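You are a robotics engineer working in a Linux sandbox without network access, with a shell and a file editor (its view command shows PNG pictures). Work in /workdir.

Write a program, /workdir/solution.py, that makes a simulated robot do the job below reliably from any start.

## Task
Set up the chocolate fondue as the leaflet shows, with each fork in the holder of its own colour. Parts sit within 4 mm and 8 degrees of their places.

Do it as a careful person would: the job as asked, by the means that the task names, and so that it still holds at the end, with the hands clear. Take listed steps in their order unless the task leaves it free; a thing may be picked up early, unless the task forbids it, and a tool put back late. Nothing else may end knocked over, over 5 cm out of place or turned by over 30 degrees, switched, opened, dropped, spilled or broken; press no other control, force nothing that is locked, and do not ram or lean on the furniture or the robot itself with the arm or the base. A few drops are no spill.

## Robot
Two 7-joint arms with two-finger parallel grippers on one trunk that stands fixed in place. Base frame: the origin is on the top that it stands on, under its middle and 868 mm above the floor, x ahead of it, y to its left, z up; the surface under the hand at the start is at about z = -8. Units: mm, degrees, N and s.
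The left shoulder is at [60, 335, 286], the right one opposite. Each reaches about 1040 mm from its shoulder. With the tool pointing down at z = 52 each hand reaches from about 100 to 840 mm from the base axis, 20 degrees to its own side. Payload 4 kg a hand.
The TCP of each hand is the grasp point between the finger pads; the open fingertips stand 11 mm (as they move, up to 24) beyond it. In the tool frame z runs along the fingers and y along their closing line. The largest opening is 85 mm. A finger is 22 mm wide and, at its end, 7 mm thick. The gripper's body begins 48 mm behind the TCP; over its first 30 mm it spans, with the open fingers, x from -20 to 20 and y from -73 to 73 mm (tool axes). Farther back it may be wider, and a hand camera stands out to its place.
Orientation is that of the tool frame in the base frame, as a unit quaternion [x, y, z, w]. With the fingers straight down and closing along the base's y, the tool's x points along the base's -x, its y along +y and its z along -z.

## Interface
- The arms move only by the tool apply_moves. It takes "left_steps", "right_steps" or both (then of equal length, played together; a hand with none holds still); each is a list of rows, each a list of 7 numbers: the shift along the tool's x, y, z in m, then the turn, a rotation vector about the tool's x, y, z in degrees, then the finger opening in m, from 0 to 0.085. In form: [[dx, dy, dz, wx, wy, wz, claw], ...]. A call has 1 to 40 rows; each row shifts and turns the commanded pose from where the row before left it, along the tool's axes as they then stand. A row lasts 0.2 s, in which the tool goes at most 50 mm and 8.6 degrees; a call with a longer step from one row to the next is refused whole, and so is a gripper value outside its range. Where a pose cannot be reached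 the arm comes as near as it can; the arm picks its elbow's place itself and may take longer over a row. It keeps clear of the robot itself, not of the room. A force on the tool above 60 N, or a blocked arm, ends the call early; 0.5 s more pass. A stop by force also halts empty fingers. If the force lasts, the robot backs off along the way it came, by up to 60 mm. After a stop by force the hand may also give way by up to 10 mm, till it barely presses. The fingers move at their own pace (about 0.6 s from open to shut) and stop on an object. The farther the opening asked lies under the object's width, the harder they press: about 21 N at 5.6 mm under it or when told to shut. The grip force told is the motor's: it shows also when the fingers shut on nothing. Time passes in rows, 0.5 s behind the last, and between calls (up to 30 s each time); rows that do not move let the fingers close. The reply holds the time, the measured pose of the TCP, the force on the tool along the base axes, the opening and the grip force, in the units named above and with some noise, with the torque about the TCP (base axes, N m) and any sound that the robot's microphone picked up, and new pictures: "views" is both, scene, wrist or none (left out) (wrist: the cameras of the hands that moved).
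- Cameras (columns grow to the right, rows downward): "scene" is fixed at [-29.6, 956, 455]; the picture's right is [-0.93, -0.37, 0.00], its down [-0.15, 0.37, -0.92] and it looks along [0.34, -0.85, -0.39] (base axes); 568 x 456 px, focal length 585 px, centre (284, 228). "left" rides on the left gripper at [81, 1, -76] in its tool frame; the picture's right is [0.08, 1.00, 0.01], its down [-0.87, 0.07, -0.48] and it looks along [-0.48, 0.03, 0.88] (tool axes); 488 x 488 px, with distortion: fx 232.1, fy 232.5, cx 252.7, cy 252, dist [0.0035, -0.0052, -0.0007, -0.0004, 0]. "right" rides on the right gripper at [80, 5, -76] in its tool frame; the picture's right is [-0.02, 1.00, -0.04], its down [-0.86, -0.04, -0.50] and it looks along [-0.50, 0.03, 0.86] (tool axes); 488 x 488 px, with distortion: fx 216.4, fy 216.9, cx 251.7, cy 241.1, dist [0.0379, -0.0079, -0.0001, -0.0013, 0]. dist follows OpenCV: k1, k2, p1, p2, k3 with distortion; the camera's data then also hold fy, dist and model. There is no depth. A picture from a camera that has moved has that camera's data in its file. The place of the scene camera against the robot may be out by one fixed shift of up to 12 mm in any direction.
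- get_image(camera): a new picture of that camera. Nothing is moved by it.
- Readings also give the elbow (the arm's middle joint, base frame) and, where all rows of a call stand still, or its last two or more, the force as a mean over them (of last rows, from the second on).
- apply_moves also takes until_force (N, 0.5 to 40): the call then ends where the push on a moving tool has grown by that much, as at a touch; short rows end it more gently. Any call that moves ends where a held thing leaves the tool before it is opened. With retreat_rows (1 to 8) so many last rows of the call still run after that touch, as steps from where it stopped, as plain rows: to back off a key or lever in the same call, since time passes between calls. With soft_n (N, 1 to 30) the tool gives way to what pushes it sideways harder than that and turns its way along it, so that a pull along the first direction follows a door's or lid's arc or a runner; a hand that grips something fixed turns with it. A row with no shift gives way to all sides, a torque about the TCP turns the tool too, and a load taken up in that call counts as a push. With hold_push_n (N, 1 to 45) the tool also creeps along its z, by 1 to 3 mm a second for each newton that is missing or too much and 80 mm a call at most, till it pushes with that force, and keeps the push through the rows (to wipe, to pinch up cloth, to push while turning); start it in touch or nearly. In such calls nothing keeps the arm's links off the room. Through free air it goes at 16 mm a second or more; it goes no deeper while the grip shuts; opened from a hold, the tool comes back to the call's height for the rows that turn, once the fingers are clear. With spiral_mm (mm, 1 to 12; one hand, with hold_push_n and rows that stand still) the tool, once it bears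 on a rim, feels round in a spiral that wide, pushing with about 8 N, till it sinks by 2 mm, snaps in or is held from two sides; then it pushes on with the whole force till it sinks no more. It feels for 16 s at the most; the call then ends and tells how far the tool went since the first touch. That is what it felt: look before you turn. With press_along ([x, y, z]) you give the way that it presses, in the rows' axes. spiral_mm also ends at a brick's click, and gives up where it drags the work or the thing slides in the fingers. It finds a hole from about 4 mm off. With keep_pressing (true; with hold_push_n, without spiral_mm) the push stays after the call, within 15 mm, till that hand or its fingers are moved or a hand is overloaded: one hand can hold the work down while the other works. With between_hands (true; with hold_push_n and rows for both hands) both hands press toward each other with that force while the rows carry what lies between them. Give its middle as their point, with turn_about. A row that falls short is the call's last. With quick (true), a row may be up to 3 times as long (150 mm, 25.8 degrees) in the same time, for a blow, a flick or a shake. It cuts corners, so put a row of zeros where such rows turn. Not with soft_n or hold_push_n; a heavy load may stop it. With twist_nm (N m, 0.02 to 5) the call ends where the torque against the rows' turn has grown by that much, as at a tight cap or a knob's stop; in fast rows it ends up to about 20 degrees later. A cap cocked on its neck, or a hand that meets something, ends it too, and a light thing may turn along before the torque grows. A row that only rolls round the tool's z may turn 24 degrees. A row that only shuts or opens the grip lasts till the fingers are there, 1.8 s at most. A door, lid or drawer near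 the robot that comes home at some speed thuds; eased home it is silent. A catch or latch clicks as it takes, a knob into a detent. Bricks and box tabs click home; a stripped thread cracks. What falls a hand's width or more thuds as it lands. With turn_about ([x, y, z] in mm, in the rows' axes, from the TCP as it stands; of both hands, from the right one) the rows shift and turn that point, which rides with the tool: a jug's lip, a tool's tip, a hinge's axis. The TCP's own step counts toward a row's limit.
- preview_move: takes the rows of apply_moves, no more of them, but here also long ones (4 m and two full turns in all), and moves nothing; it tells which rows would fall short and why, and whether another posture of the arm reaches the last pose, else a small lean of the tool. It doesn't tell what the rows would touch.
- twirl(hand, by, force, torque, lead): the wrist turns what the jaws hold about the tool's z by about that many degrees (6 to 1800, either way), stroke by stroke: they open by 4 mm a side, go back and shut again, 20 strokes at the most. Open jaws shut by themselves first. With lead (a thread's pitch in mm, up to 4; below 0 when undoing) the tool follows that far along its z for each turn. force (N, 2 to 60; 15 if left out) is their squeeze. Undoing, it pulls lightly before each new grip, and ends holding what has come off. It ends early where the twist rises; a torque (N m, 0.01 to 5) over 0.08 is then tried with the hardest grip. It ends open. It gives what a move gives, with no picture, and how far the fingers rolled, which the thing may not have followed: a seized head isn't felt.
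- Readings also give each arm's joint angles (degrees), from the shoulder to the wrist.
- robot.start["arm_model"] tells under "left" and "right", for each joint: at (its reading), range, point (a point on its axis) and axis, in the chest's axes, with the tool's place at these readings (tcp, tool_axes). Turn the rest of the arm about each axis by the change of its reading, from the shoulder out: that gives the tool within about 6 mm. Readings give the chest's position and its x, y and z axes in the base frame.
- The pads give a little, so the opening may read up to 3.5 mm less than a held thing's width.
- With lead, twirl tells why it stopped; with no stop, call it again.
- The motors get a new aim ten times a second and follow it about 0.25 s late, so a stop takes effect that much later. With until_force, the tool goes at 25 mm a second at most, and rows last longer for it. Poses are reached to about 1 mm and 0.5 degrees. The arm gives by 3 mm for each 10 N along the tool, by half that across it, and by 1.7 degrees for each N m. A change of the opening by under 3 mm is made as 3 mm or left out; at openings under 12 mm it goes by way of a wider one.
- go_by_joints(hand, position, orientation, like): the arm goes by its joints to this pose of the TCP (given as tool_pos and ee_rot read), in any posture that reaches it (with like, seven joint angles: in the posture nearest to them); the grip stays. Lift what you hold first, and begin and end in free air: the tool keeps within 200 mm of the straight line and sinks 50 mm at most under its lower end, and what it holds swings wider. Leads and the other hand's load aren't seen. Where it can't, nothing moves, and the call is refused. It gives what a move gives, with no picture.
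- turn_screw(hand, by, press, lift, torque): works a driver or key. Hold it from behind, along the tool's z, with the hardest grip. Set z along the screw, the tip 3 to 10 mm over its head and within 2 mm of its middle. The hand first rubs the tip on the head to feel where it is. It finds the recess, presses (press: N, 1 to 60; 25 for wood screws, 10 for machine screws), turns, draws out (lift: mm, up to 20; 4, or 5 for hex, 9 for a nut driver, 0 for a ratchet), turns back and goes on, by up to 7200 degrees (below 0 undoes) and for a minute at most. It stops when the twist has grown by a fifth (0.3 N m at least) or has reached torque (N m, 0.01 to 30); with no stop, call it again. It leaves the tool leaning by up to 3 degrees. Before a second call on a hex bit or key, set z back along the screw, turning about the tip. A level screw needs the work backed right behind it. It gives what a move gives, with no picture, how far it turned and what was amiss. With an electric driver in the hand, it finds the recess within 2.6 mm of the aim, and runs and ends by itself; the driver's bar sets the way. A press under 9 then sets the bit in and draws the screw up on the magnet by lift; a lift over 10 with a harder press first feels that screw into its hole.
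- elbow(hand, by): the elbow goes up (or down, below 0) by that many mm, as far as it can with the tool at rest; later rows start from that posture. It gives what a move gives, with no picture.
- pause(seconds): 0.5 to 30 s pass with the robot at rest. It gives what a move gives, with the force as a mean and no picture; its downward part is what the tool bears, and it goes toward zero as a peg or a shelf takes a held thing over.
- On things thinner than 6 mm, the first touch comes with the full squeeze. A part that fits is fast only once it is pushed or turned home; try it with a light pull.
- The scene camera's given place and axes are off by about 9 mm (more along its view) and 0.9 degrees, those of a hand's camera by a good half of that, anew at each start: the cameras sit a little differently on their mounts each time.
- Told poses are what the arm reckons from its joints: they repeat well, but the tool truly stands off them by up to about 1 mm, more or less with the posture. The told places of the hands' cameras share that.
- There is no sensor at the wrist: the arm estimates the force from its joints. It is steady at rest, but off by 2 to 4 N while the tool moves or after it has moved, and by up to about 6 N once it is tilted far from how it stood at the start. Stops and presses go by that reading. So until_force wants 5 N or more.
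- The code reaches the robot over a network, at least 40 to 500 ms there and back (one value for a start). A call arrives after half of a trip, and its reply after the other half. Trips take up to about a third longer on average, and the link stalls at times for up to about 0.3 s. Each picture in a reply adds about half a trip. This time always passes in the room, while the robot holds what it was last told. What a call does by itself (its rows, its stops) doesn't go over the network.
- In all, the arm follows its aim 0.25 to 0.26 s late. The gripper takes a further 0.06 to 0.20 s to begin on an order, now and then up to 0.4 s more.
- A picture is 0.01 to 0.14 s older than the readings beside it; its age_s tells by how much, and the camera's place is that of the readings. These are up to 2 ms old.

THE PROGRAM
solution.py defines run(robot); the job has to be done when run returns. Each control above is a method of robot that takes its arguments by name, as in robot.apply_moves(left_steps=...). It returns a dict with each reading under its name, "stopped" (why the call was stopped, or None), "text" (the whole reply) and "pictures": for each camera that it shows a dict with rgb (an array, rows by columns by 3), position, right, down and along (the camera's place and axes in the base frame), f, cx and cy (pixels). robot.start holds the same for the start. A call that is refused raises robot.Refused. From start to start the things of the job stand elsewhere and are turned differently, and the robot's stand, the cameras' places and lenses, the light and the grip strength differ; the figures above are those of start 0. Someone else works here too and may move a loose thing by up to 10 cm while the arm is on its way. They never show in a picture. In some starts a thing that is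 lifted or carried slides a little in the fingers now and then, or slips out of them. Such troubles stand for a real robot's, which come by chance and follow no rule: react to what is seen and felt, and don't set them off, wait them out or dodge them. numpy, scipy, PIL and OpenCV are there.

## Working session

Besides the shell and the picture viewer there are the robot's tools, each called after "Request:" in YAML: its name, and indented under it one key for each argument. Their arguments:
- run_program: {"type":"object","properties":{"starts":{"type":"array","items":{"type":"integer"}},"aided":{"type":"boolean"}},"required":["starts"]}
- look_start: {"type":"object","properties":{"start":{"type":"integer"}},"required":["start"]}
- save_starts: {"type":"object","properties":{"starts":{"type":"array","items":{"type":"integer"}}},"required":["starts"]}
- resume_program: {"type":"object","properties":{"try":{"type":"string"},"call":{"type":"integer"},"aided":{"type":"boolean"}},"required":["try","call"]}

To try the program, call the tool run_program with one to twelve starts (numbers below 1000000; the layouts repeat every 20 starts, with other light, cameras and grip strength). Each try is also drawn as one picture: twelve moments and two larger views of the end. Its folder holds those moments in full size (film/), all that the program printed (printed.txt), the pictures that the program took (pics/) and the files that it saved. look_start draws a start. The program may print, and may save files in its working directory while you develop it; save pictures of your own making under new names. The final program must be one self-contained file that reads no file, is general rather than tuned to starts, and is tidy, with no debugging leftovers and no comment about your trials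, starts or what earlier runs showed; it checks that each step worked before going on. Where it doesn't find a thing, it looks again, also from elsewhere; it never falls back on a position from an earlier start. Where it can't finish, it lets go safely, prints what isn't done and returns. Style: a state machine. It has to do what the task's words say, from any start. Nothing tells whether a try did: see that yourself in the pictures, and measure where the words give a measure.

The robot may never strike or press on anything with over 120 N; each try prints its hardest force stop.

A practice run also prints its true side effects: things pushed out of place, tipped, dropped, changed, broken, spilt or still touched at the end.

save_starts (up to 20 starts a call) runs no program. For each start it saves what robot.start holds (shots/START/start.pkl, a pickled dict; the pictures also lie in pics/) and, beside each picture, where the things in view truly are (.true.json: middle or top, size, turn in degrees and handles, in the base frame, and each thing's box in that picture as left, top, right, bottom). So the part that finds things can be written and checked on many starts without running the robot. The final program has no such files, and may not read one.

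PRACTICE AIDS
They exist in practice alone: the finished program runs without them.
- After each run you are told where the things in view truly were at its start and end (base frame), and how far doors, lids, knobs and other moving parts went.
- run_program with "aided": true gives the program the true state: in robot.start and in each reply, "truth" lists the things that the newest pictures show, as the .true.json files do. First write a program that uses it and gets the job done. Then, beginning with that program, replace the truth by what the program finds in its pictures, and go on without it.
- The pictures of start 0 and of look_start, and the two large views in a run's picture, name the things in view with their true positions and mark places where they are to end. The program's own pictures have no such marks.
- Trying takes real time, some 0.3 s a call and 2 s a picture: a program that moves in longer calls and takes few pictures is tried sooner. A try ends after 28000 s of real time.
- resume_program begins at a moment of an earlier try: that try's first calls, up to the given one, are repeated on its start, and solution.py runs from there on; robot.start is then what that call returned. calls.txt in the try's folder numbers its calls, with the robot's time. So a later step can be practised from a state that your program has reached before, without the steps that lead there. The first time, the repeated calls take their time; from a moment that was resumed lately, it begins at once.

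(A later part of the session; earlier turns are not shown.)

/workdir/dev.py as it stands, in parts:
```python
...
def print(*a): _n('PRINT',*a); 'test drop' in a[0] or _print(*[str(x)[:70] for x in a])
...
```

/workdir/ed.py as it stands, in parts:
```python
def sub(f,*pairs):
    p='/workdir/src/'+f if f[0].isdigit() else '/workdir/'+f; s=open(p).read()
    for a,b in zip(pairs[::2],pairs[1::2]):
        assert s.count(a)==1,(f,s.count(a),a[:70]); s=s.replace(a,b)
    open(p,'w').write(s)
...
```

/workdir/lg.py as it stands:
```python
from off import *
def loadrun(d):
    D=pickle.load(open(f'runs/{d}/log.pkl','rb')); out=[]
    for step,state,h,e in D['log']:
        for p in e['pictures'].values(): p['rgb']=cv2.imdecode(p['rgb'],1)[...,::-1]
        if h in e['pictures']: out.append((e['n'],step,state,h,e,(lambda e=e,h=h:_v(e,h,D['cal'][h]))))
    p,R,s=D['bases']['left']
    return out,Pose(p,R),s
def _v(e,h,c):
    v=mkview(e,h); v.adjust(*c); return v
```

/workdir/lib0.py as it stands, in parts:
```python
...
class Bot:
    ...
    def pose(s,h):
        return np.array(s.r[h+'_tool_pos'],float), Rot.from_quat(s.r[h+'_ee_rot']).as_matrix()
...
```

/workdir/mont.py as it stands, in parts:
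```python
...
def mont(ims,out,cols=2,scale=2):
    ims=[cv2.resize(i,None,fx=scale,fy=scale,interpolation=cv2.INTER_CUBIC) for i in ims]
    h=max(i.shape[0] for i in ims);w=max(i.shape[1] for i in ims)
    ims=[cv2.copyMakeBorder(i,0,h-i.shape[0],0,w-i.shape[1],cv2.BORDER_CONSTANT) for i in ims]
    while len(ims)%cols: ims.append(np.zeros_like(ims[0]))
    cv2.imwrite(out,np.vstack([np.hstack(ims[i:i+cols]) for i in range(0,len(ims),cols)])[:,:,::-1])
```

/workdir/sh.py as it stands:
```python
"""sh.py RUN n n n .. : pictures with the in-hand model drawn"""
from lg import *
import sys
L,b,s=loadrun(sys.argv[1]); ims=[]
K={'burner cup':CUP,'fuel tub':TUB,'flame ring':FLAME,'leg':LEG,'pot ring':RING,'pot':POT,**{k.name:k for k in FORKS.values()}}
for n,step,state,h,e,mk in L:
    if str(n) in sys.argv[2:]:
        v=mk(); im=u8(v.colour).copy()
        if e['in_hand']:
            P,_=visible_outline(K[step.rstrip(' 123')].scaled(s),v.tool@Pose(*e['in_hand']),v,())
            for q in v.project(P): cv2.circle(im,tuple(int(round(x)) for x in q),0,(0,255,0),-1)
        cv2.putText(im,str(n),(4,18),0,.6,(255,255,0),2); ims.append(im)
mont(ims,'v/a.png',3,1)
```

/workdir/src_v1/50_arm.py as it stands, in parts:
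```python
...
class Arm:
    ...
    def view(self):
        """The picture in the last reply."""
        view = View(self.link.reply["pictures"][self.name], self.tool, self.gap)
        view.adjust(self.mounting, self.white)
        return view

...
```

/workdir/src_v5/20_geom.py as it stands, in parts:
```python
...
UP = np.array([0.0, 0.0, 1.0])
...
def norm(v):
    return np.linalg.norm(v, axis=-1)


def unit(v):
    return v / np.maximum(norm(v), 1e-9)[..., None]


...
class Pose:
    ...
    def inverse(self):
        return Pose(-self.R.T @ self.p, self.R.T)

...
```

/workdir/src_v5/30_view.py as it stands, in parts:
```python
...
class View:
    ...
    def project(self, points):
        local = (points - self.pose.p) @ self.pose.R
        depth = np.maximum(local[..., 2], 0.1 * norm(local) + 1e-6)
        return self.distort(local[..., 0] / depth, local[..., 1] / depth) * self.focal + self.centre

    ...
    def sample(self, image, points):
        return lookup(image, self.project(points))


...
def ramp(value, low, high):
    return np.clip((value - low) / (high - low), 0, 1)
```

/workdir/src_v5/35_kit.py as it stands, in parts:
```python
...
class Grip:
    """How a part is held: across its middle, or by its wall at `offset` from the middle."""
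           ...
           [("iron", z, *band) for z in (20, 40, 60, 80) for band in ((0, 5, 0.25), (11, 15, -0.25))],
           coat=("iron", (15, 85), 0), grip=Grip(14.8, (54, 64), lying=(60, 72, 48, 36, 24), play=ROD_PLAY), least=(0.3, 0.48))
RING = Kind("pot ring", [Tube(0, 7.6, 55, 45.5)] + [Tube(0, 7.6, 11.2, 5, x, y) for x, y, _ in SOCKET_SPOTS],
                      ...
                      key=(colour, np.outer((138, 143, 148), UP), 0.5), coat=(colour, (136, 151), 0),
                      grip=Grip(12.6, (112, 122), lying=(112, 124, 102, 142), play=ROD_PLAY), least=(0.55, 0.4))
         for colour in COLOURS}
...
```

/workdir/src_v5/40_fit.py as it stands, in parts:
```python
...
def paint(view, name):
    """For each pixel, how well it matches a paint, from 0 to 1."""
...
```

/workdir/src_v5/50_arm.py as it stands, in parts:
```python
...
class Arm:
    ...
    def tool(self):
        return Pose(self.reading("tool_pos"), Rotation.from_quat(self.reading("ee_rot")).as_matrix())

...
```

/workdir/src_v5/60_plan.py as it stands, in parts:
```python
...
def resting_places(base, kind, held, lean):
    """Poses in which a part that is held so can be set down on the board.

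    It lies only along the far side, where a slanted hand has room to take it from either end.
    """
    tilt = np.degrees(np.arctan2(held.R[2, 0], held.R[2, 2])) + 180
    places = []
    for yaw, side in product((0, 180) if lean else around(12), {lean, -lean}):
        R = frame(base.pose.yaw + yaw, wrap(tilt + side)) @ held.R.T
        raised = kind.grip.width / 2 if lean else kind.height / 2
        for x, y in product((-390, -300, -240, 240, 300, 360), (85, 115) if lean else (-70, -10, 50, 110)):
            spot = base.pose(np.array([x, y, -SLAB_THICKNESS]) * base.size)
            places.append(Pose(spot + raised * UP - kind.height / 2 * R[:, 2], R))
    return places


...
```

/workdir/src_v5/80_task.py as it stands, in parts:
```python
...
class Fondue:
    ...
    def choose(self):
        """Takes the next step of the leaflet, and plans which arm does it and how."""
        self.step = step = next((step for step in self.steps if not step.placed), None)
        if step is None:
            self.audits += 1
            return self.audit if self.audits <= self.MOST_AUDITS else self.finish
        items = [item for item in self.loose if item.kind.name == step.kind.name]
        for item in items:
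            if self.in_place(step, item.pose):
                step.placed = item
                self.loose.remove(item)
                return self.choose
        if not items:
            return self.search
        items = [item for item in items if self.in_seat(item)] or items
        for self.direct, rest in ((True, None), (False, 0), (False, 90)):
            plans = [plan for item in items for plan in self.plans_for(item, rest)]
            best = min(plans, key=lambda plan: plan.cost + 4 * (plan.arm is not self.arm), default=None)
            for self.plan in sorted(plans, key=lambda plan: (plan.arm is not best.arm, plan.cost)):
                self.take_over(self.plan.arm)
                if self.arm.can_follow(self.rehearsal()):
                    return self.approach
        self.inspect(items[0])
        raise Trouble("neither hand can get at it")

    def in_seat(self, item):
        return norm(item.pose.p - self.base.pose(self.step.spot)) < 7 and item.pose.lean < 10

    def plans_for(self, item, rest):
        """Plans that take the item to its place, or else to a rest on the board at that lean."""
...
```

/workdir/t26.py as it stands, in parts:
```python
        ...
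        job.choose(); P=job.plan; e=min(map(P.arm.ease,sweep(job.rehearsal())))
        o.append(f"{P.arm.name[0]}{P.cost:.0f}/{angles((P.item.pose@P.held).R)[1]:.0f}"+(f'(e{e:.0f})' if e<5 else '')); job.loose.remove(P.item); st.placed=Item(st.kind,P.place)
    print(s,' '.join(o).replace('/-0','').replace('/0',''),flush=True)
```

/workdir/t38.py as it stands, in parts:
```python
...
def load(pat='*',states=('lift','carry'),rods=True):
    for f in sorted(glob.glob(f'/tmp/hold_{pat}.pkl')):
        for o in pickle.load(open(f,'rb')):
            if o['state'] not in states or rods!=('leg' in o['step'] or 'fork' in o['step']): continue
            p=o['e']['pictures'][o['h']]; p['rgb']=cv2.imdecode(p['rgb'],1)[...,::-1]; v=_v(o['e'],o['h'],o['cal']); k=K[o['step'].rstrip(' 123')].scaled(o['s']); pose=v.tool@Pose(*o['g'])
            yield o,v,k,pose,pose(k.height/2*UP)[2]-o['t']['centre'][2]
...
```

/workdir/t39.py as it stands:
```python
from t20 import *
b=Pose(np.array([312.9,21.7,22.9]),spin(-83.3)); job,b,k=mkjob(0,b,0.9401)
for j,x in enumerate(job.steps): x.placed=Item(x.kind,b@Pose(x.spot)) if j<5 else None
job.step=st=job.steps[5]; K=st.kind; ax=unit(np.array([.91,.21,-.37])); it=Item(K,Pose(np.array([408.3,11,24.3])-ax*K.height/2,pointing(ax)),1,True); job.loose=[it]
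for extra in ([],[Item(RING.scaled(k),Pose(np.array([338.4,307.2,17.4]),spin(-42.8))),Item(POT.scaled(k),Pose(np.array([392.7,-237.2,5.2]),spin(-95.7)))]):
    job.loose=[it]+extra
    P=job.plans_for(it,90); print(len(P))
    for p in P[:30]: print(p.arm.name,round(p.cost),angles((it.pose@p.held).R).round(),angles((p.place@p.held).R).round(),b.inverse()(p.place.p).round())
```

```bash
cd /workdir && cat ed.py && python3 - <<'E'
from ed import *
sub('src/60_plan.py',"product((-390, -300, -240, 240, 300, 360), (85, 115) if lean else (-70, -10, 50, 110))","product((-390, -300, -240, -90, 90, 240, 300, 360), (85, 118) if lean else (-70, -10, 50, 110))")
sub('src/35_kit.py',"Grip(14.8, (54, 64),","Grip(14.8, (35, 44, 54, 64),")
sub('src/35_kit.py',"Grip(12.6, (112, 122),","Grip(12.2, (91, 101, 112, 122),")
sub('src/80_task.py','''        items = [item for item in items if self.in_seat(item)] or items
        for self.direct, rest in ((True, None), (False, 0), (False, 90)):
            plans = [plan for item in items for plan in self.plans_for(item, rest)]
''','''        items = [item for item in items if self.in_seat(item)] or items
        fallen, upright = ([item for item in items if (item.pose.lean > 45) == lies] for lies in (True, False))
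        for group, rest in product((fallen, upright), (None, 0, 90)):
            self.direct = rest is None
            plans = [plan for item in group for plan in self.plans_for(item, rest)]
''')
E
./build.sh; python3 t39.py | head -0; sed -i 's|o.append(f"{P.arm.name\[0\]}{P.cost:.0f}/|o.append(f"{P.arm.name[0]}{P.cost:.0f}z{P.held.p[2]-24:.0f}/|' t26.py; (python3 t26.py 0 1 2 3 4 5 6 7 8 9 > o1.txt & python3 t26.py 10 11 12 13 14 15 16 17 18 19 > o2.txt; wait); cat o1.txt o2.txt; python3 t39.py | tail -12
```

```text
def sub(f,*pairs):
    p='/workdir/src/'+f if f[0].isdigit() else '/workdir/'+f; s=open(p).read()
    for a,b in zip(pairs[::2],pairs[1::2]):
        assert s.count(a)==1,(f,s.count(a),a[:70]); s=s.replace(a,b)
    open(p,'w').write(s)
def between(f,a,b,new):
    p='/workdir/src/'+f; s=open(p).read(); i=s.index(a); j=s.index(b,i) if b else len(s)
    open(p,'w').write(s[:i]+new+s[j:])
0 r15z11/6 r16z24/-30 r14z3/-25 r9z35 r10z35 r9z35 r12z-4/-15 r9z42/1 r9z93/-5 r12z94/-15 r11z92 r11z93/10
1 r14z10/-1 l41z24/5(e3) r15z2/-10(e-8) r9z35 r10z35 r9z35/1 r14z-3/-20 r9z43/-10 r10z91/-5 r12z92/-15 r10z91/-5 r11z91/10
2 r14z6/-6(e0) l13z23/-10 l17z2/20 l10z36/5 l10z37/-10 l12z37/15 l11z-4/-10 l9z43/5(e1) l9z91 l9z92/5(e4) l11z91 l11z91
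3 r10z5/1 r9z21/1 r21z3/-30(e-5) r9z34 r12z35/5 r9z34 r11z-4/-10 r9z41/-5 l9z87 l12z88/-5(e-15) l11z87 l11z89/-10
4 r12z6/10 r9z23/-5 r11z1/-10 r10z36/5 r9z35 r9z35 r10z-5/-5 r9z42 l9z93/-5(e-6) r9z93/5 r12z93/-5 r11z93/10
5 r12z6/6 r11z23/-15 r10z0/-1 r10z34/5 r11z36/-15 r9z34 r10z-5/-5 r10z42/-10 l9z87 r16z89/-20 r12z89/10 l11z89/10(e3)
6 r10z5 r9z21 r13z3/-20 r11z36/-15 r10z35/5 r9z34 r10z-5/-5 r9z42/-11 l9z87 l19z109/-20 l11z87 l10z88/5
7 r11z6/5 r10z23/-10 r14z3/-25 r9z35(e1) r12z45/-10 r9z35 r11z-4/-15 r9z42 r9z91/-5 r13z92/-15 r11z90 r11z91/-10
8 l13z6/10 r9z22/-5 r31z2/-40 r10z35/-5 r9z34 r9z35/5 r10z-6 r9z41/-5 l9z88/-5(e2) r9z88/-5 r12z88/5 r11z89/10
9 r10z5/-1 r10z22 r11z1/-10 r9z36 r10z37/-10 r9z36 r10z-6 r9z43/-1 r10z94/-10 r9z93/-5 r10z93/-5 r11z94/-10
10 r11z6/-11(e5) r10z23/-5 r12z1/-10 r10z36/5 r9z35 r9z36/5 r10z-5/-5 r9z43/-6 l9z91(e-4) r11z93/10 r13z93/10 r13z93/15
11 l11z6/-9 l23z23/-14(e5) l14z2/15 l9z33 l9z34/5 l10z34/5 l11z-5/-5 l11z42/-20 l9z87 r15z89/-20 r12z88/10 l10z87/5(e-2)
12 r12z5/1 r10z21 r11z2/-10 r9z33 r9z34/-5 r9z33 r10z-5 r9z40 r9z86 r9z87/-5 r11z86 r10z87/-10
13 r10z6/-5 l25z24/1(e4) r10z0 r9z34(e0) r10z34 r9z34 r12z-4/-15 r9z41/-1 r9z90/-5 r10z90/-10 r11z89 r10z90/5
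14 r11z6/5 r10z21 r11z2/-10 r11z34/-5 r12z34/-5 r9z33 r10z-5 r9z41/5 l13z87/5 r16z88/-20 l11z88/-15 l14z88/15(e0)
15 r11z6/4 r11z21(e-1) r15z3/-25 r9z33/1 r11z35/-10 r10z33 r17z-3/15(e3) r9z40 r9z86 r11z88/-15 r11z86 r10z88/-10
16 r10z6/-5 r14z24/-25 r14z3/-25 r9z35 r10z35 r9z36/5 r11z-5/5 r9z42 r9z91/-5 r11z92/-15 r11z90 r11z91/10
17 l15z7/16 r10z22/-5 l13z2/10 l12z36/10 l13z35 l10z35/5 l12z-4/-10 l9z41 l9z89 l9z89 l11z89 l11z89/-3
18 r11z6/-10 r9z21 r10z0/-1 r9z35/5 r9z34 r9z34 r10z-5/-5 r9z41/-11 l9z89 l21z112/-25 l11z89 l10z90/-10(e-3)
19 r18z7/-21(e3) r12z23/5 r16z3/-30 r9z35 r10z36/-5 r9z35 r10z-6 r9z42 r9z93/-5 r11z93/-10 r11z92 r11z93/10
left 31 [13. -2.  0.] [97. 20.  0.] [-38. 111. -10.]
left 31 [ 13. -22.   0.] [97.  0.  0.] [131. 111. -10.]
left 35 [-167.    2.    0.] [-83. -20.   0.] [-38. 111. -10.]
left 37 [ 3. -4. 28.] [97. 20.  0.] [-38. 111. -10.]
left 42 [178.  -5. -28.] [-83. -30.  -0.] [131. 111. -10.]
left 74 [ 13. -22.  30.] [97.  0. -0.] [131. 111. -10.]
right 33 [13. -2.  0.] [-83.  20.   0.] [-131.  111.  -10.]
right 33 [-167.    2.    0.] [-83. -20.   0.] [385. 111. -10.]
right 34 [ 13. -22.   0.] [-83.   0.   0.] [-131.  111.  -10.]
right 45 [ 3. -4. 28.] [-83.  20.   0.] [ 38. 111. -10.]
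right 50 [ 23.  -4. -28.] [97. 20. -0.] [385. 111. -10.]
right 48 [-157.    4.   28.] [-83. -20.   0.] [385. 111. -10.]Exception ignored on flushing sys.stdout:
BrokenPipeError: [Errno 32] Broken pipe
```

```bash
cd /workdir && cat t37.py; sed -n 1,25p t38.py; python3 sh.py 021_start72 198 200 202 231 259 261; cp v/a.png v/b.png; python3 sh.py 021_start76 383 385 419
```

```text
"""collect in-hand pictures with true offsets -> /tmp/hold_*.pkl"""
from lg import *
import glob,sys
NM=lambda st:{'burner cup':'cup','fuel tub':'fuel','pot':'chocolate pot'}.get(st,st.replace('fork','dip').rstrip(' 123'))
for d in sorted(sum((glob.glob(f'runs/{a}*') for a in sys.argv[1:]),[])):
    if not os.path.exists(d+'/log.pkl'): continue
    D=pickle.load(open(d+'/log.pkl','rb')); s=D['bases']['left'][2]; O=[]; ref=None
    for step,state,h,e in D['log']:
        if h not in e['pictures'] or state not in('grasp','lift','carry','seat','gauge'): continue
        tool=Pose(np.array(e[h+'_tool_pos']),Rotation.from_quat(e[h+'_ee_rot']).as_matrix())
        T=[t for t in e.get('truth') or [] if NM(step) in t['name'] and 'centre' in t]
        if not e.get('in_hand') or e[h+'_finger_gap']<2: continue
        t=min(T,key=lambda t:norm(tool.p-t['centre']),default=None)
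        if state=='grasp': g=e['in_hand']
        if t: O.append(dict(d=d[5:],n=e['n'],step=step,state=state,h=h,e={k:v for k,v in e.items() if k!='truth'},cal=D['cal'][h],s=s,g=g,t=t))
    pickle.dump(O,open(f'/tmp/hold_{d[5:]}.pkl','wb'))
from lg import *
from lg import _v
import glob,sys,time
K={'burner cup':CUP,'fuel tub':TUB,'flame ring':FLAME,'leg':LEG,'pot ring':RING,'pot':POT,**{k.name:k for k in FORKS.values()}}
def load(pat='*',states=('lift','carry'),rods=True):
    for f in sorted(glob.glob(f'/tmp/hold_{pat}.pkl')):
        for o in pickle.load(open(f,'rb')):
            if o['state'] not in states or rods!=('leg' in o['step'] or 'fork' in o['step']): continue
            p=o['e']['pictures'][o['h']]; p['rgb']=cv2.imdecode(p['rgb'],1)[...,::-1]; v=_v(o['e'],o['h'],o['cal']); k=K[o['step'].rstrip(' 123')].scaled(o['s']); pose=v.tool@Pose(*o['g'])
            yield o,v,k,pose,pose(k.height/2*UP)[2]-o['t']['centre'][2]
if __name__=='__main__':
    ims=[]
    for i,(o,v,k,pose,sl) in enumerate(load()):
        if sl>5 or i%47==0:
            print(o['d'],o['n'],o['step'][:6],o['state'],f"sl{sl:.0f} tilt{o['t']['tilt']}",' '.join(f"{fit(k,pose.moved(-d*UP),[v],(.5,.2,1.5,.15,1,.1),(3,1.5,1.2),pivot=v.tool).ends*100:2.0f}" for d in range(0,36,3)))
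            c=v.project(pose(k.height*.7*UP)).astype(int); im=cv2.resize(u8(v.colour*1.5)[max(c[1]-70,0):c[1]+70,c[0]-22:c[0]+22],(132,420),interpolation=cv2.INTER_CUBIC); cv2.putText(im,str(o['n']),(4,18),0,.6,(255,255,0),2); ims.append(im)
    mont(ims,'v/a.png',11,1)
```

View /workdir/v/b.png

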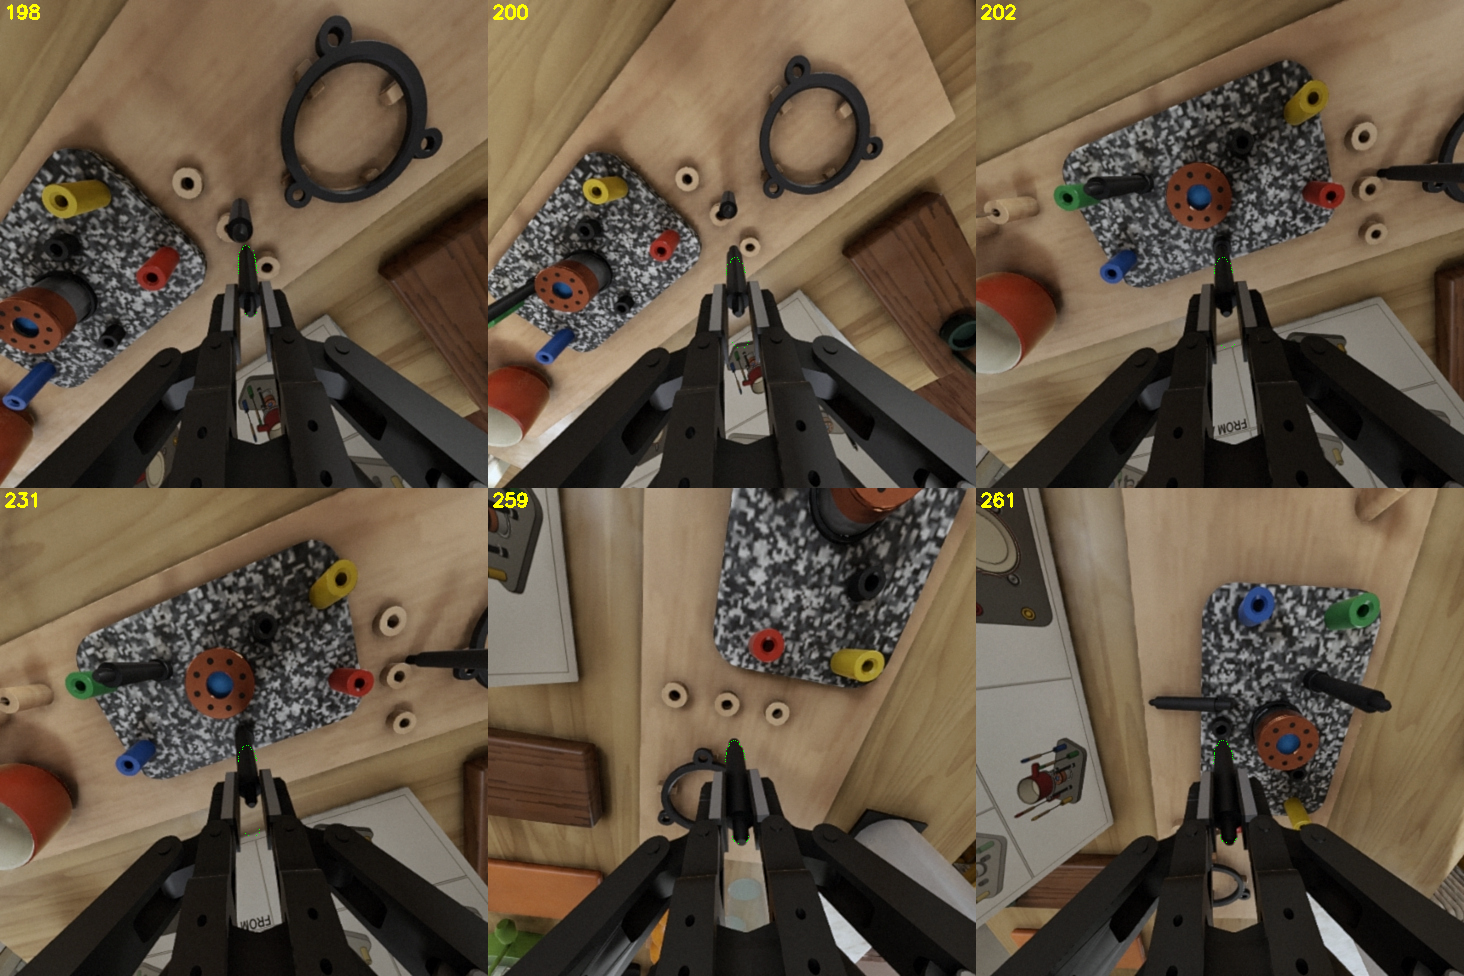

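View /workdir/v/a.png

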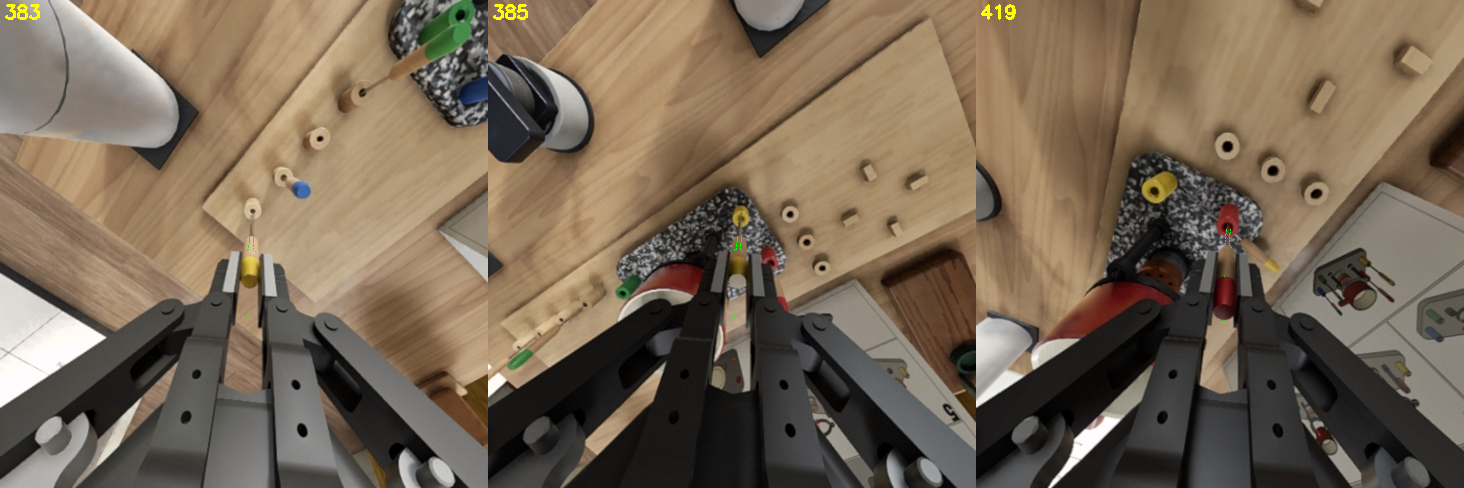

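```bash
cd /workdir && python3 rep.py 014 016 017 018 019 020 2>/dev/null | sed 's/forks[^|]*//' | grep -i "slide\|slip" | cut -c1-260; ls /tmp/hold_* | wc -l
```

```text
014_start1 | SLIP pot ring/carry#242 z161
014_start13 | slide fuel tub/seat#108 [-1 -2  1] tilt0; slide leg 1/lift#148 [ 0  1 17] tilt0; slide leg 1/seat#187 [-2 -1  0] tilt2; slide leg 1/seat#206 [2 1 0] tilt2; slide leg 1/seat#256 [-2 -2  0] tilt2; slide leg 1/seat#280 [3 1 0] tilt2; slide leg 1/sea
017_start33 | slide green fork/seat#458 [ 0 -2 -2] tilt9
017_start35 | SLIP burner cup/carry#79 z191; slide flame ring/carry#156 [-3  0  2] tilt5; slide leg 2/lift#196 [-1  1 20] tilt1
017_start37 | slide fuel tub/carry#134 [ 0 -1  4] tilt1
017_start39 | slide flame ring/seat#159 [ 1  1 -4] tilt1
018_start42 | slide fuel tub/carry#106 [3 0 0] tilt1
018_start44 | slide leg 1/lift#141 [ 2  0 19] tilt1
018_start49 | SLIP flame ring/lift#119 z82; SLIP flame ring/lift#152 z72; SLIP pot ring/lift#361 z88
019_start61 | slide red fork/seat#261 [ 0  0 -3] tilt0
019_start62 | slide pot ring/carry#210 [-1  0  3] tilt5; slide pot ring/seat#214 [ 1  1 -3] tilt0
019_start63 | SLIP fuel tub/lift#98 z81; slide leg 2/lift#198 [-1  1 25] tilt0
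019_start67 | SLIP fuel tub/lift#98 z102; SLIP fuel tub/carry#133 z216; slide pot/carry#286 [ 2 -1  2] tilt1; slide blue fork/lift#371 [ 2  0 27] tilt1
019_start69 | SLIP burner cup/carry#79 z205; SLIP fuel tub/lift#135 z101; slide flame ring/seat#207 [0 0 3] tilt1
019_start73 | slide pot/carry#235 [-2  2  7] tilt2
020_start71 | SLIP blue fork/lift#342 z188
020_start79 | SLIP fuel tub/lift#98 z102; slide leg 1/seat#194 [ 0 -1  3] tilt0
020_start88 | SLIP flame ring/lift#119 z62; slide leg 1/lift#174 [-1  1 15] tilt0; slide leg 1/seat#180 [ 3 -1 -1] tilt4
33
```

```bash
cd /workdir && python3 t37.py 021 >/dev/null 2>&1; ls /tmp/hold_* | tr '\n' ' ' | sed 's|/tmp/hold_||g; s/.pkl//g'; cat > t40.py <<'E'
from t38 import *
def slide_seen(kind,pose,view):
    name,(low,_),_=kind.coat
    far=unit(pose.inverse()(view.pose.p)*(1,1,0))*kind.tubes[-1].top_radius
    heights=kind.height-np.arange(-3,60,.5); slides=np.arange(0,46,.5)
    painted=view.sample(paint(view,name),pose(np.outer(heights,UP)-far))-0.5
    was=heights+slides[:,None]
    score=((was>low)&(was<kind.height))@painted*.5
    return slides[score.argmax()],score.max()-score[0],score.max()
if __name__=='__main__':
  R=[];ims=[]
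  for o,v,k,pose,sl in load(states=('grasp','lift','carry','seat')):
    if o['d'].startswith('021') and o['state']!='grasp':
        if o['state']=='lift': g=o['e']['in_hand']
        pose=v.tool@Pose(*g); sl=pose(k.height/2*UP)[2]-o['t']['centre'][2]
    elif o['state']=='grasp': g=o['g']
    if pose.lean>30: sl=0
    d,gain,top=slide_seen(k,pose,v); R.append((sl,d,gain,'leg' in o['step']))
    if abs(sl-d)>3.5 and len(ims)<44:
        print(o['d'],o['n'],o['step'][:6],o['state'],f"true {sl:.0f} tilt{o['t']['tilt']} est {d} gain {gain:.1f} top {top:.1f}")
        c=v.project(pose(k.height*.85*UP)).astype(int); im=cv2.resize(u8(v.colour*1.5)[max(c[1]-70,0):c[1]+70,c[0]-22:c[0]+22],(88,280),interpolation=cv2.INTER_CUBIC); cv2.putText(im,str(o['n']),(4,18),0,.6,(255,255,0),2); ims.append(im)
  R=np.array(R)
  for leg in (1,0):
    for m in (R[:,0]<4,R[:,0]>=4):
        r=R[m&(R[:,3]==leg)]; print(leg,len(r),np.percentile(r[:,1]-r[:,0],[0,5,50,95,100]).round(1))
  mont(ims,'v/a.png',15,1)
E
python3 t40.py
```

```text
014_start1 014_start13 014_start14 014_start17 014_start3 014_start4 014_start5 014_start6 014_start7 014_start9 016_start10 016_start11 019_start61 019_start62 019_start63 019_start64 019_start65 019_start66 019_start67 019_start69 019_start73 020_start70 020_start71 020_start72 020_start74 020_start75 020_start76 020_start77 020_start78 020_start79 020_start80 020_start81 020_start88 021_start64 021_start70 021_start72 021_start76 021_start77 021_start80 014_start1 311 red fo grasp true 0 tilt0 est 9.0 gain 6.8 top 8.5
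014_start1 313 red fo lift true 0 tilt0 est 8.5 gain 6.4 top 8.5
014_start1 315 red fo carry true -0 tilt1 est 8.5 gain 3.5 top 8.4
014_start1 319 red fo seat true -0 tilt1 est 6.5 gain 2.8 top 6.9
014_start1 337 yellow lift true 0 tilt0 est 10.5 gain 1.7 top 8.5
014_start1 340 yellow carry true 1 tilt1 est 10.5 gain 2.0 top 8.5
014_start1 344 yellow seat true -0 tilt0 est 10.5 gain 2.8 top 8.5
014_start1 359 green  grasp true 1 tilt0 est 9.0 gain 8.0 top 8.5
014_start1 361 green  lift true 0 tilt0 est 9.0 gain 8.6 top 8.5
014_start1 363 green  carry true 1 tilt0 est 7.0 gain 1.8 top 8.5
014_start1 367 green  seat true 0 tilt0 est 4.5 gain 1.5 top 8.5
014_start1 383 blue f grasp true 0 tilt0 est 8.5 gain 6.5 top 8.5
014_start1 385 blue f lift true 0 tilt0 est 8.0 gain 6.4 top 8.5
014_start13 237 leg 1 seat true 18 tilt2 est 21.5 gain 10.2 top 8.9
014_start14 323 green  lift true 2 tilt10 est 7.0 gain 0.5 top 7.9
014_start14 343 blue f grasp true 2 tilt0 est 7.5 gain 0.3 top -2.1
014_start14 345 blue f lift true 2 tilt0 est 8.0 gain 1.6 top 1.5
014_start14 347 blue f carry true 2 tilt0 est 7.5 gain 2.2 top 4.2
014_start14 351 blue f seat true 1 tilt1 est 7.5 gain 1.8 top -1.7
014_start17 164 leg 2 grasp true -0 tilt0 est 3.5 gain 1.7 top 27.8
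014_start17 168 leg 2 carry true -1 tilt1 est 3.0 gain 1.1 top 8.2
014_start17 191 leg 3 carry true 1 tilt1 est 5.0 gain 1.6 top 22.1
014_start17 252 red fo grasp true -1 tilt0 est 8.5 gain 7.9 top 8.5
014_start17 254 red fo lift true -1 tilt0 est 8.5 gain 7.8 top 8.5
014_start17 256 red fo carry true -2 tilt0 est 8.0 gain 7.2 top 8.5
014_start17 260 red fo seat true -2 tilt0 est 8.0 gain 7.2 top 8.3
014_start4 245 red fo grasp true -1 tilt0 est 12.0 gain 11.4 top 8.8
014_start4 247 red fo lift true -1 tilt0 est 11.5 gain 11.4 top 8.8
014_start4 282 yellow grasp true -0 tilt0 est 10.5 gain 0.2 top 8.8
014_start4 284 yellow lift true -1 tilt0 est 10.0 gain 0.2 top 8.8
014_start4 286 yellow carry true -0 tilt0 est 9.5 gain 8.8 top 8.8
014_start4 290 yellow seat true -0 tilt1 est 9.0 gain 8.2 top 8.8
014_start4 304 green  grasp true -0 tilt0 est 8.5 gain 5.2 top 8.8
014_start4 306 green  lift true -1 tilt0 est 8.5 gain 4.6 top 8.8
014_start5 249 red fo grasp true -0 tilt0 est 7.0 gain 6.3 top 8.0
014_start5 251 red fo lift true 0 tilt0 est 7.5 gain 6.8 top 8.2
014_start5 253 red fo carry true -0 tilt0 est 7.0 gain 3.5 top 3.5
014_start5 346 blue f grasp true -0 tilt0 est 9.0 gain 8.2 top 8.2
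014_start5 348 blue f lift true 0 tilt0 est 9.5 gain 8.0 top 8.2
014_start5 354 blue f seat true 0 tilt0 est 9.0 gain 0.6 top 8.2
014_start6 166 leg 2 grasp true -0 tilt0 est 4.5 gain 0.3 top 15.4
014_start6 250 red fo grasp true -0 tilt0 est 11.5 gain 10.7 top 8.2
014_start6 252 red fo lift true -0 tilt0 est 11.5 gain 11.2 top 8.2
014_start6 254 red fo carry true 0 tilt0 est 11.0 gain 5.0 top 8.2
1 426 [-3.4 -0.7  0.9  5.8 45.7]
1 197 [-17.4  -3.1   0.6   2.7  22.8]
0 538 [-2.1 -0.1  6.1 15.  45.5]
0 74 [-0.7 -0.3  9.4 16.8 20.4]
```

View /workdir/v/a.png

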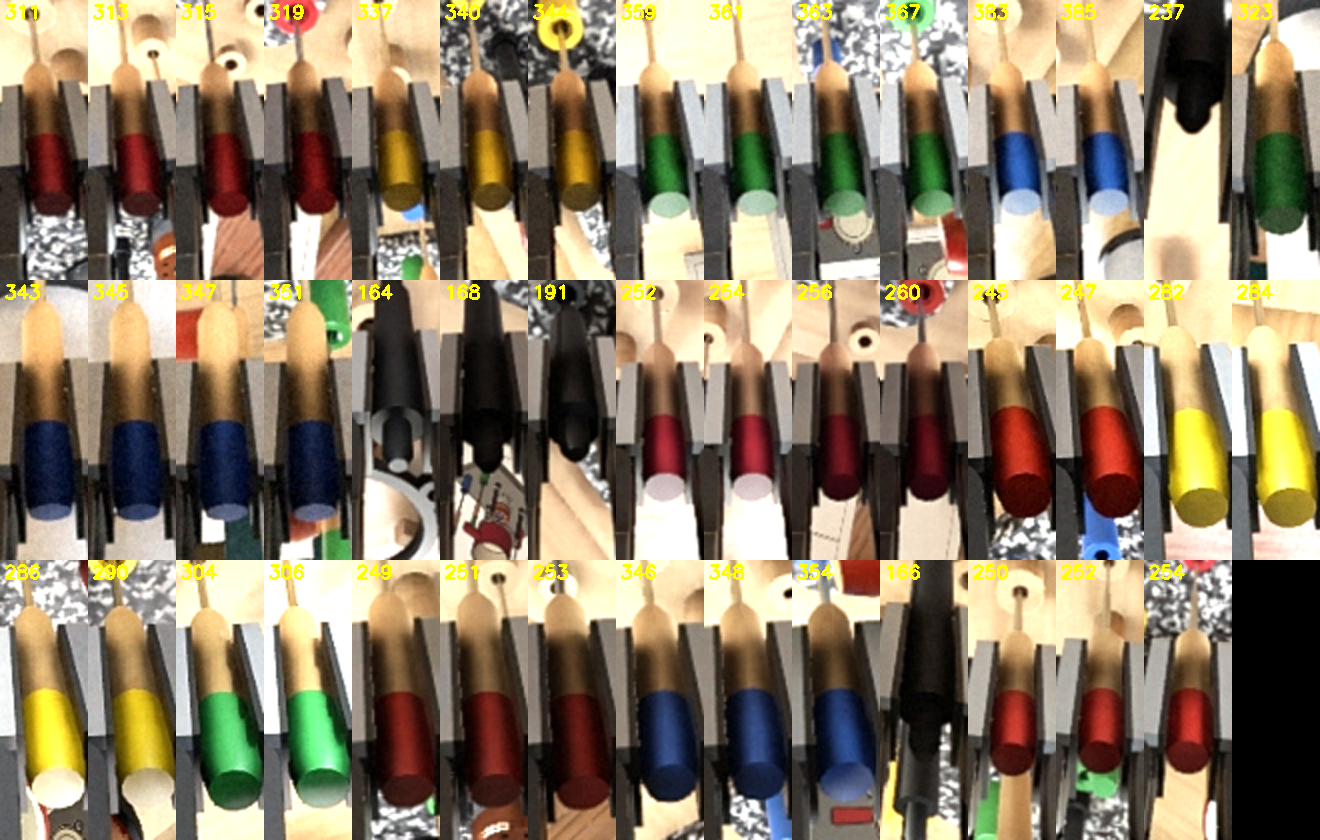

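```bash
cd /workdir && cat > t40.py <<'E'
from t38 import *
def rod_match(kind,pose,view,slides):
    name,(low,_),_=kind.coat
    near=unit(pose.inverse()(view.pose.p)*(1,1,0))*kind.tubes[-1].top_radius
    heights=kind.height-np.arange(-8,80,.5)
    painted=view.sample(paint(view,name),pose(np.outer(heights,UP)+near))-0.5
    was=heights+np.array(slides)[:,None]
    return ((was>low-3)*ramp(was,kind.height+1.5*norm(near),kind.height))@painted*.5
if __name__=='__main__':
  R=[];ims=[]
  for o,v,k,pose,sl in load(sys.argv[1],states=('grasp','lift','carry','seat')):
    if o['d'][:3] in('021','022') and o['state']!='grasp':
        if o['state']=='lift': g=o['e']['in_hand']
        pose=v.tool@Pose(*g); sl=pose(k.height/2*UP)[2]-o['t']['centre'][2]
    elif o['state']=='grasp': g=o['g']
    if o['state'] in('grasp','lift'): continue
    S=np.arange(0,50,.5); sc=rod_match(k,pose,v,S); d=S[sc.argmax()]; leg='leg' in o['step']; e=15 if leg else 39
    m=rod_match(k,pose,v,[sl,sl+e,sl-e]); mg=m[0]-(m[1:].max() if sl>e-3 else m[1]); R.append((sl,d,mg,leg))
    if (mg<1.5 or abs(sl-d)>(5 if leg else 7)) and len(ims)<45:
        print(o['d'],o['n'],o['step'][:6],o['state'],f"true {sl:.0f} tilt{o['t']['tilt']} est {d} ",m.round(1))
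        c=v.project(pose(k.height*.85*UP)).astype(int); im=cv2.resize(u8(v.colour*1.5)[max(c[1]-70,0):c[1]+70,c[0]-22:c[0]+22],(88,280),interpolation=cv2.INTER_CUBIC); cv2.putText(im,str(o['n']),(4,18),0,.6,(255,255,0),2); ims.append(im)
  R=np.array(R)
  for leg in (1,0):
    for m in (R[:,0]<4,R[:,0]>=4):
        r=R[m&(R[:,3]==leg)]; print(leg,len(r),np.percentile(r[:,1]-r[:,0],[0,5,50,95,100]).round(1),np.percentile(r[:,2],[0,2,5,50]).round(1))
  mont(ims,'v/a.png',15,1)
E
python3 t40.py '*'
```

```text
014_start17 172 leg 2 seat true -1 tilt1 est 1.5  [29.9 29.4 21.7]
014_start17 260 red fo seat true -2 tilt0 est 18.0  [ 6.8 -3.   0. ]
019_start63 200 leg 2 carry true 25 tilt1 est 13.0  [27.8 20.3 29.5]
019_start63 204 leg 2 seat true 24 tilt1 est 5.5  [28.  20.5 32.2]
019_start67 206 leg 1 seat true 0 tilt1 est 9.0  [32.7 31.1 24.9]
020_start71 195 leg 3 carry true 0 tilt0 est 18.5  [27.9 30.3 18. ]
020_start71 199 leg 3 seat true -0 tilt1 est 2.5  [32.1 30.7 22.1]
020_start88 180 leg 1 seat true 15 tilt4 est 8.5  [33.  25.5 31.8]
021_start72 202 leg 2 carry true 23 tilt2 est 21.0  [19.6 18.2 14.4]
021_start72 221 leg 2 seat true 23 tilt7 est 19.5  [20.  18.7 16.3]
021_start72 231 leg 2 seat true 23 tilt9 est 18.5  [18.6 19.7 15. ]
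021_start76 152 leg 1 seat true 23 tilt0 est 17.5  [29.1 21.6 26.5]
021_start76 255 leg 3 seat true 13 tilt1 est 20.0  [26.5 24.9 23.2]
021_start76 260 leg 3 seat true 13 tilt1 est 20.5  [26.  25.1 23.7]
021_start76 265 leg 3 seat true 13 tilt2 est 10.5  [30.5 25.8 29. ]
021_start76 270 leg 3 seat true 13 tilt1 est 10.5  [25.6 24.1 24.2]
021_start76 275 leg 3 seat true 13 tilt1 est 0.0  [30.5 25.  33.5]
021_start76 280 leg 3 seat true 13 tilt1 est 31.0  [22.9 23.6 18.4]
021_start76 285 leg 3 seat true 13 tilt1 est 3.5  [30.2 26.7 30.8]
021_start76 290 leg 3 seat true 13 tilt1 est 10.0  [26.6 23.9 25.7]
021_start76 296 leg 3 seat true 12 tilt2 est 32.0  [21.9 22.3 21.2]
021_start77 194 leg 2 seat true 22 tilt2 est 15.5  [26.4 20.2 23. ]
021_start77 330 yellow carry true 24 tilt9 est 17.0  [11.8 -9.  -6.6]
021_start77 334 yellow seat true 24 tilt9 est 16.5  [11.7 -6.8 -5.9]
021_start77 340 yellow seat true 24 tilt9 est 16.0  [11.8 -8.7 -5.9]
021_start77 345 yellow seat true 23 tilt10 est 16.0  [11.7 -7.6 -5.9]
021_start77 350 yellow seat true 23 tilt10 est 15.0  [11.8 -8.6 -5.7]
021_start80 178 leg 1 carry true 27 tilt2 est 23.5  [19.8 13.3 18.9]
021_start80 187 leg 1 seat true 25 tilt4 est 21.5  [20.8 13.8 19.5]
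021_start80 192 leg 1 seat true 26 tilt5 est 22.0  [22.2 15.5 21.7]
021_start80 202 leg 1 seat true 26 tilt7 est 20.0  [22.7 15.3 24.3]
021_start80 207 leg 1 seat true 25 tilt8 est 21.0  [21.  13.6 20.3]
021_start80 454 leg 3 carry true 2 tilt1 est 49.0  [-10.1 -13.9 -13.4]
021_start80 458 leg 3 seat true 2 tilt0 est 49.5  [-13.4 -14.9 -10.2]
1 205 [-3.4 -1.3  0.3  3.  47.1] [-2.4  1.5  3.1  6.8]
1 181 [-18.9  -4.4  -0.7   1.6  19.8] [-4.1 -1.3  0.7  5.5]
0 241 [-2.4 -0.9  0.5  2.9 19.5] [ 2.1  3.8  8.7 22.6]
0 55 [-7.7 -7.3 -0.3  4.3  5.3] [12.8 13.4 16.2 21.7]
```

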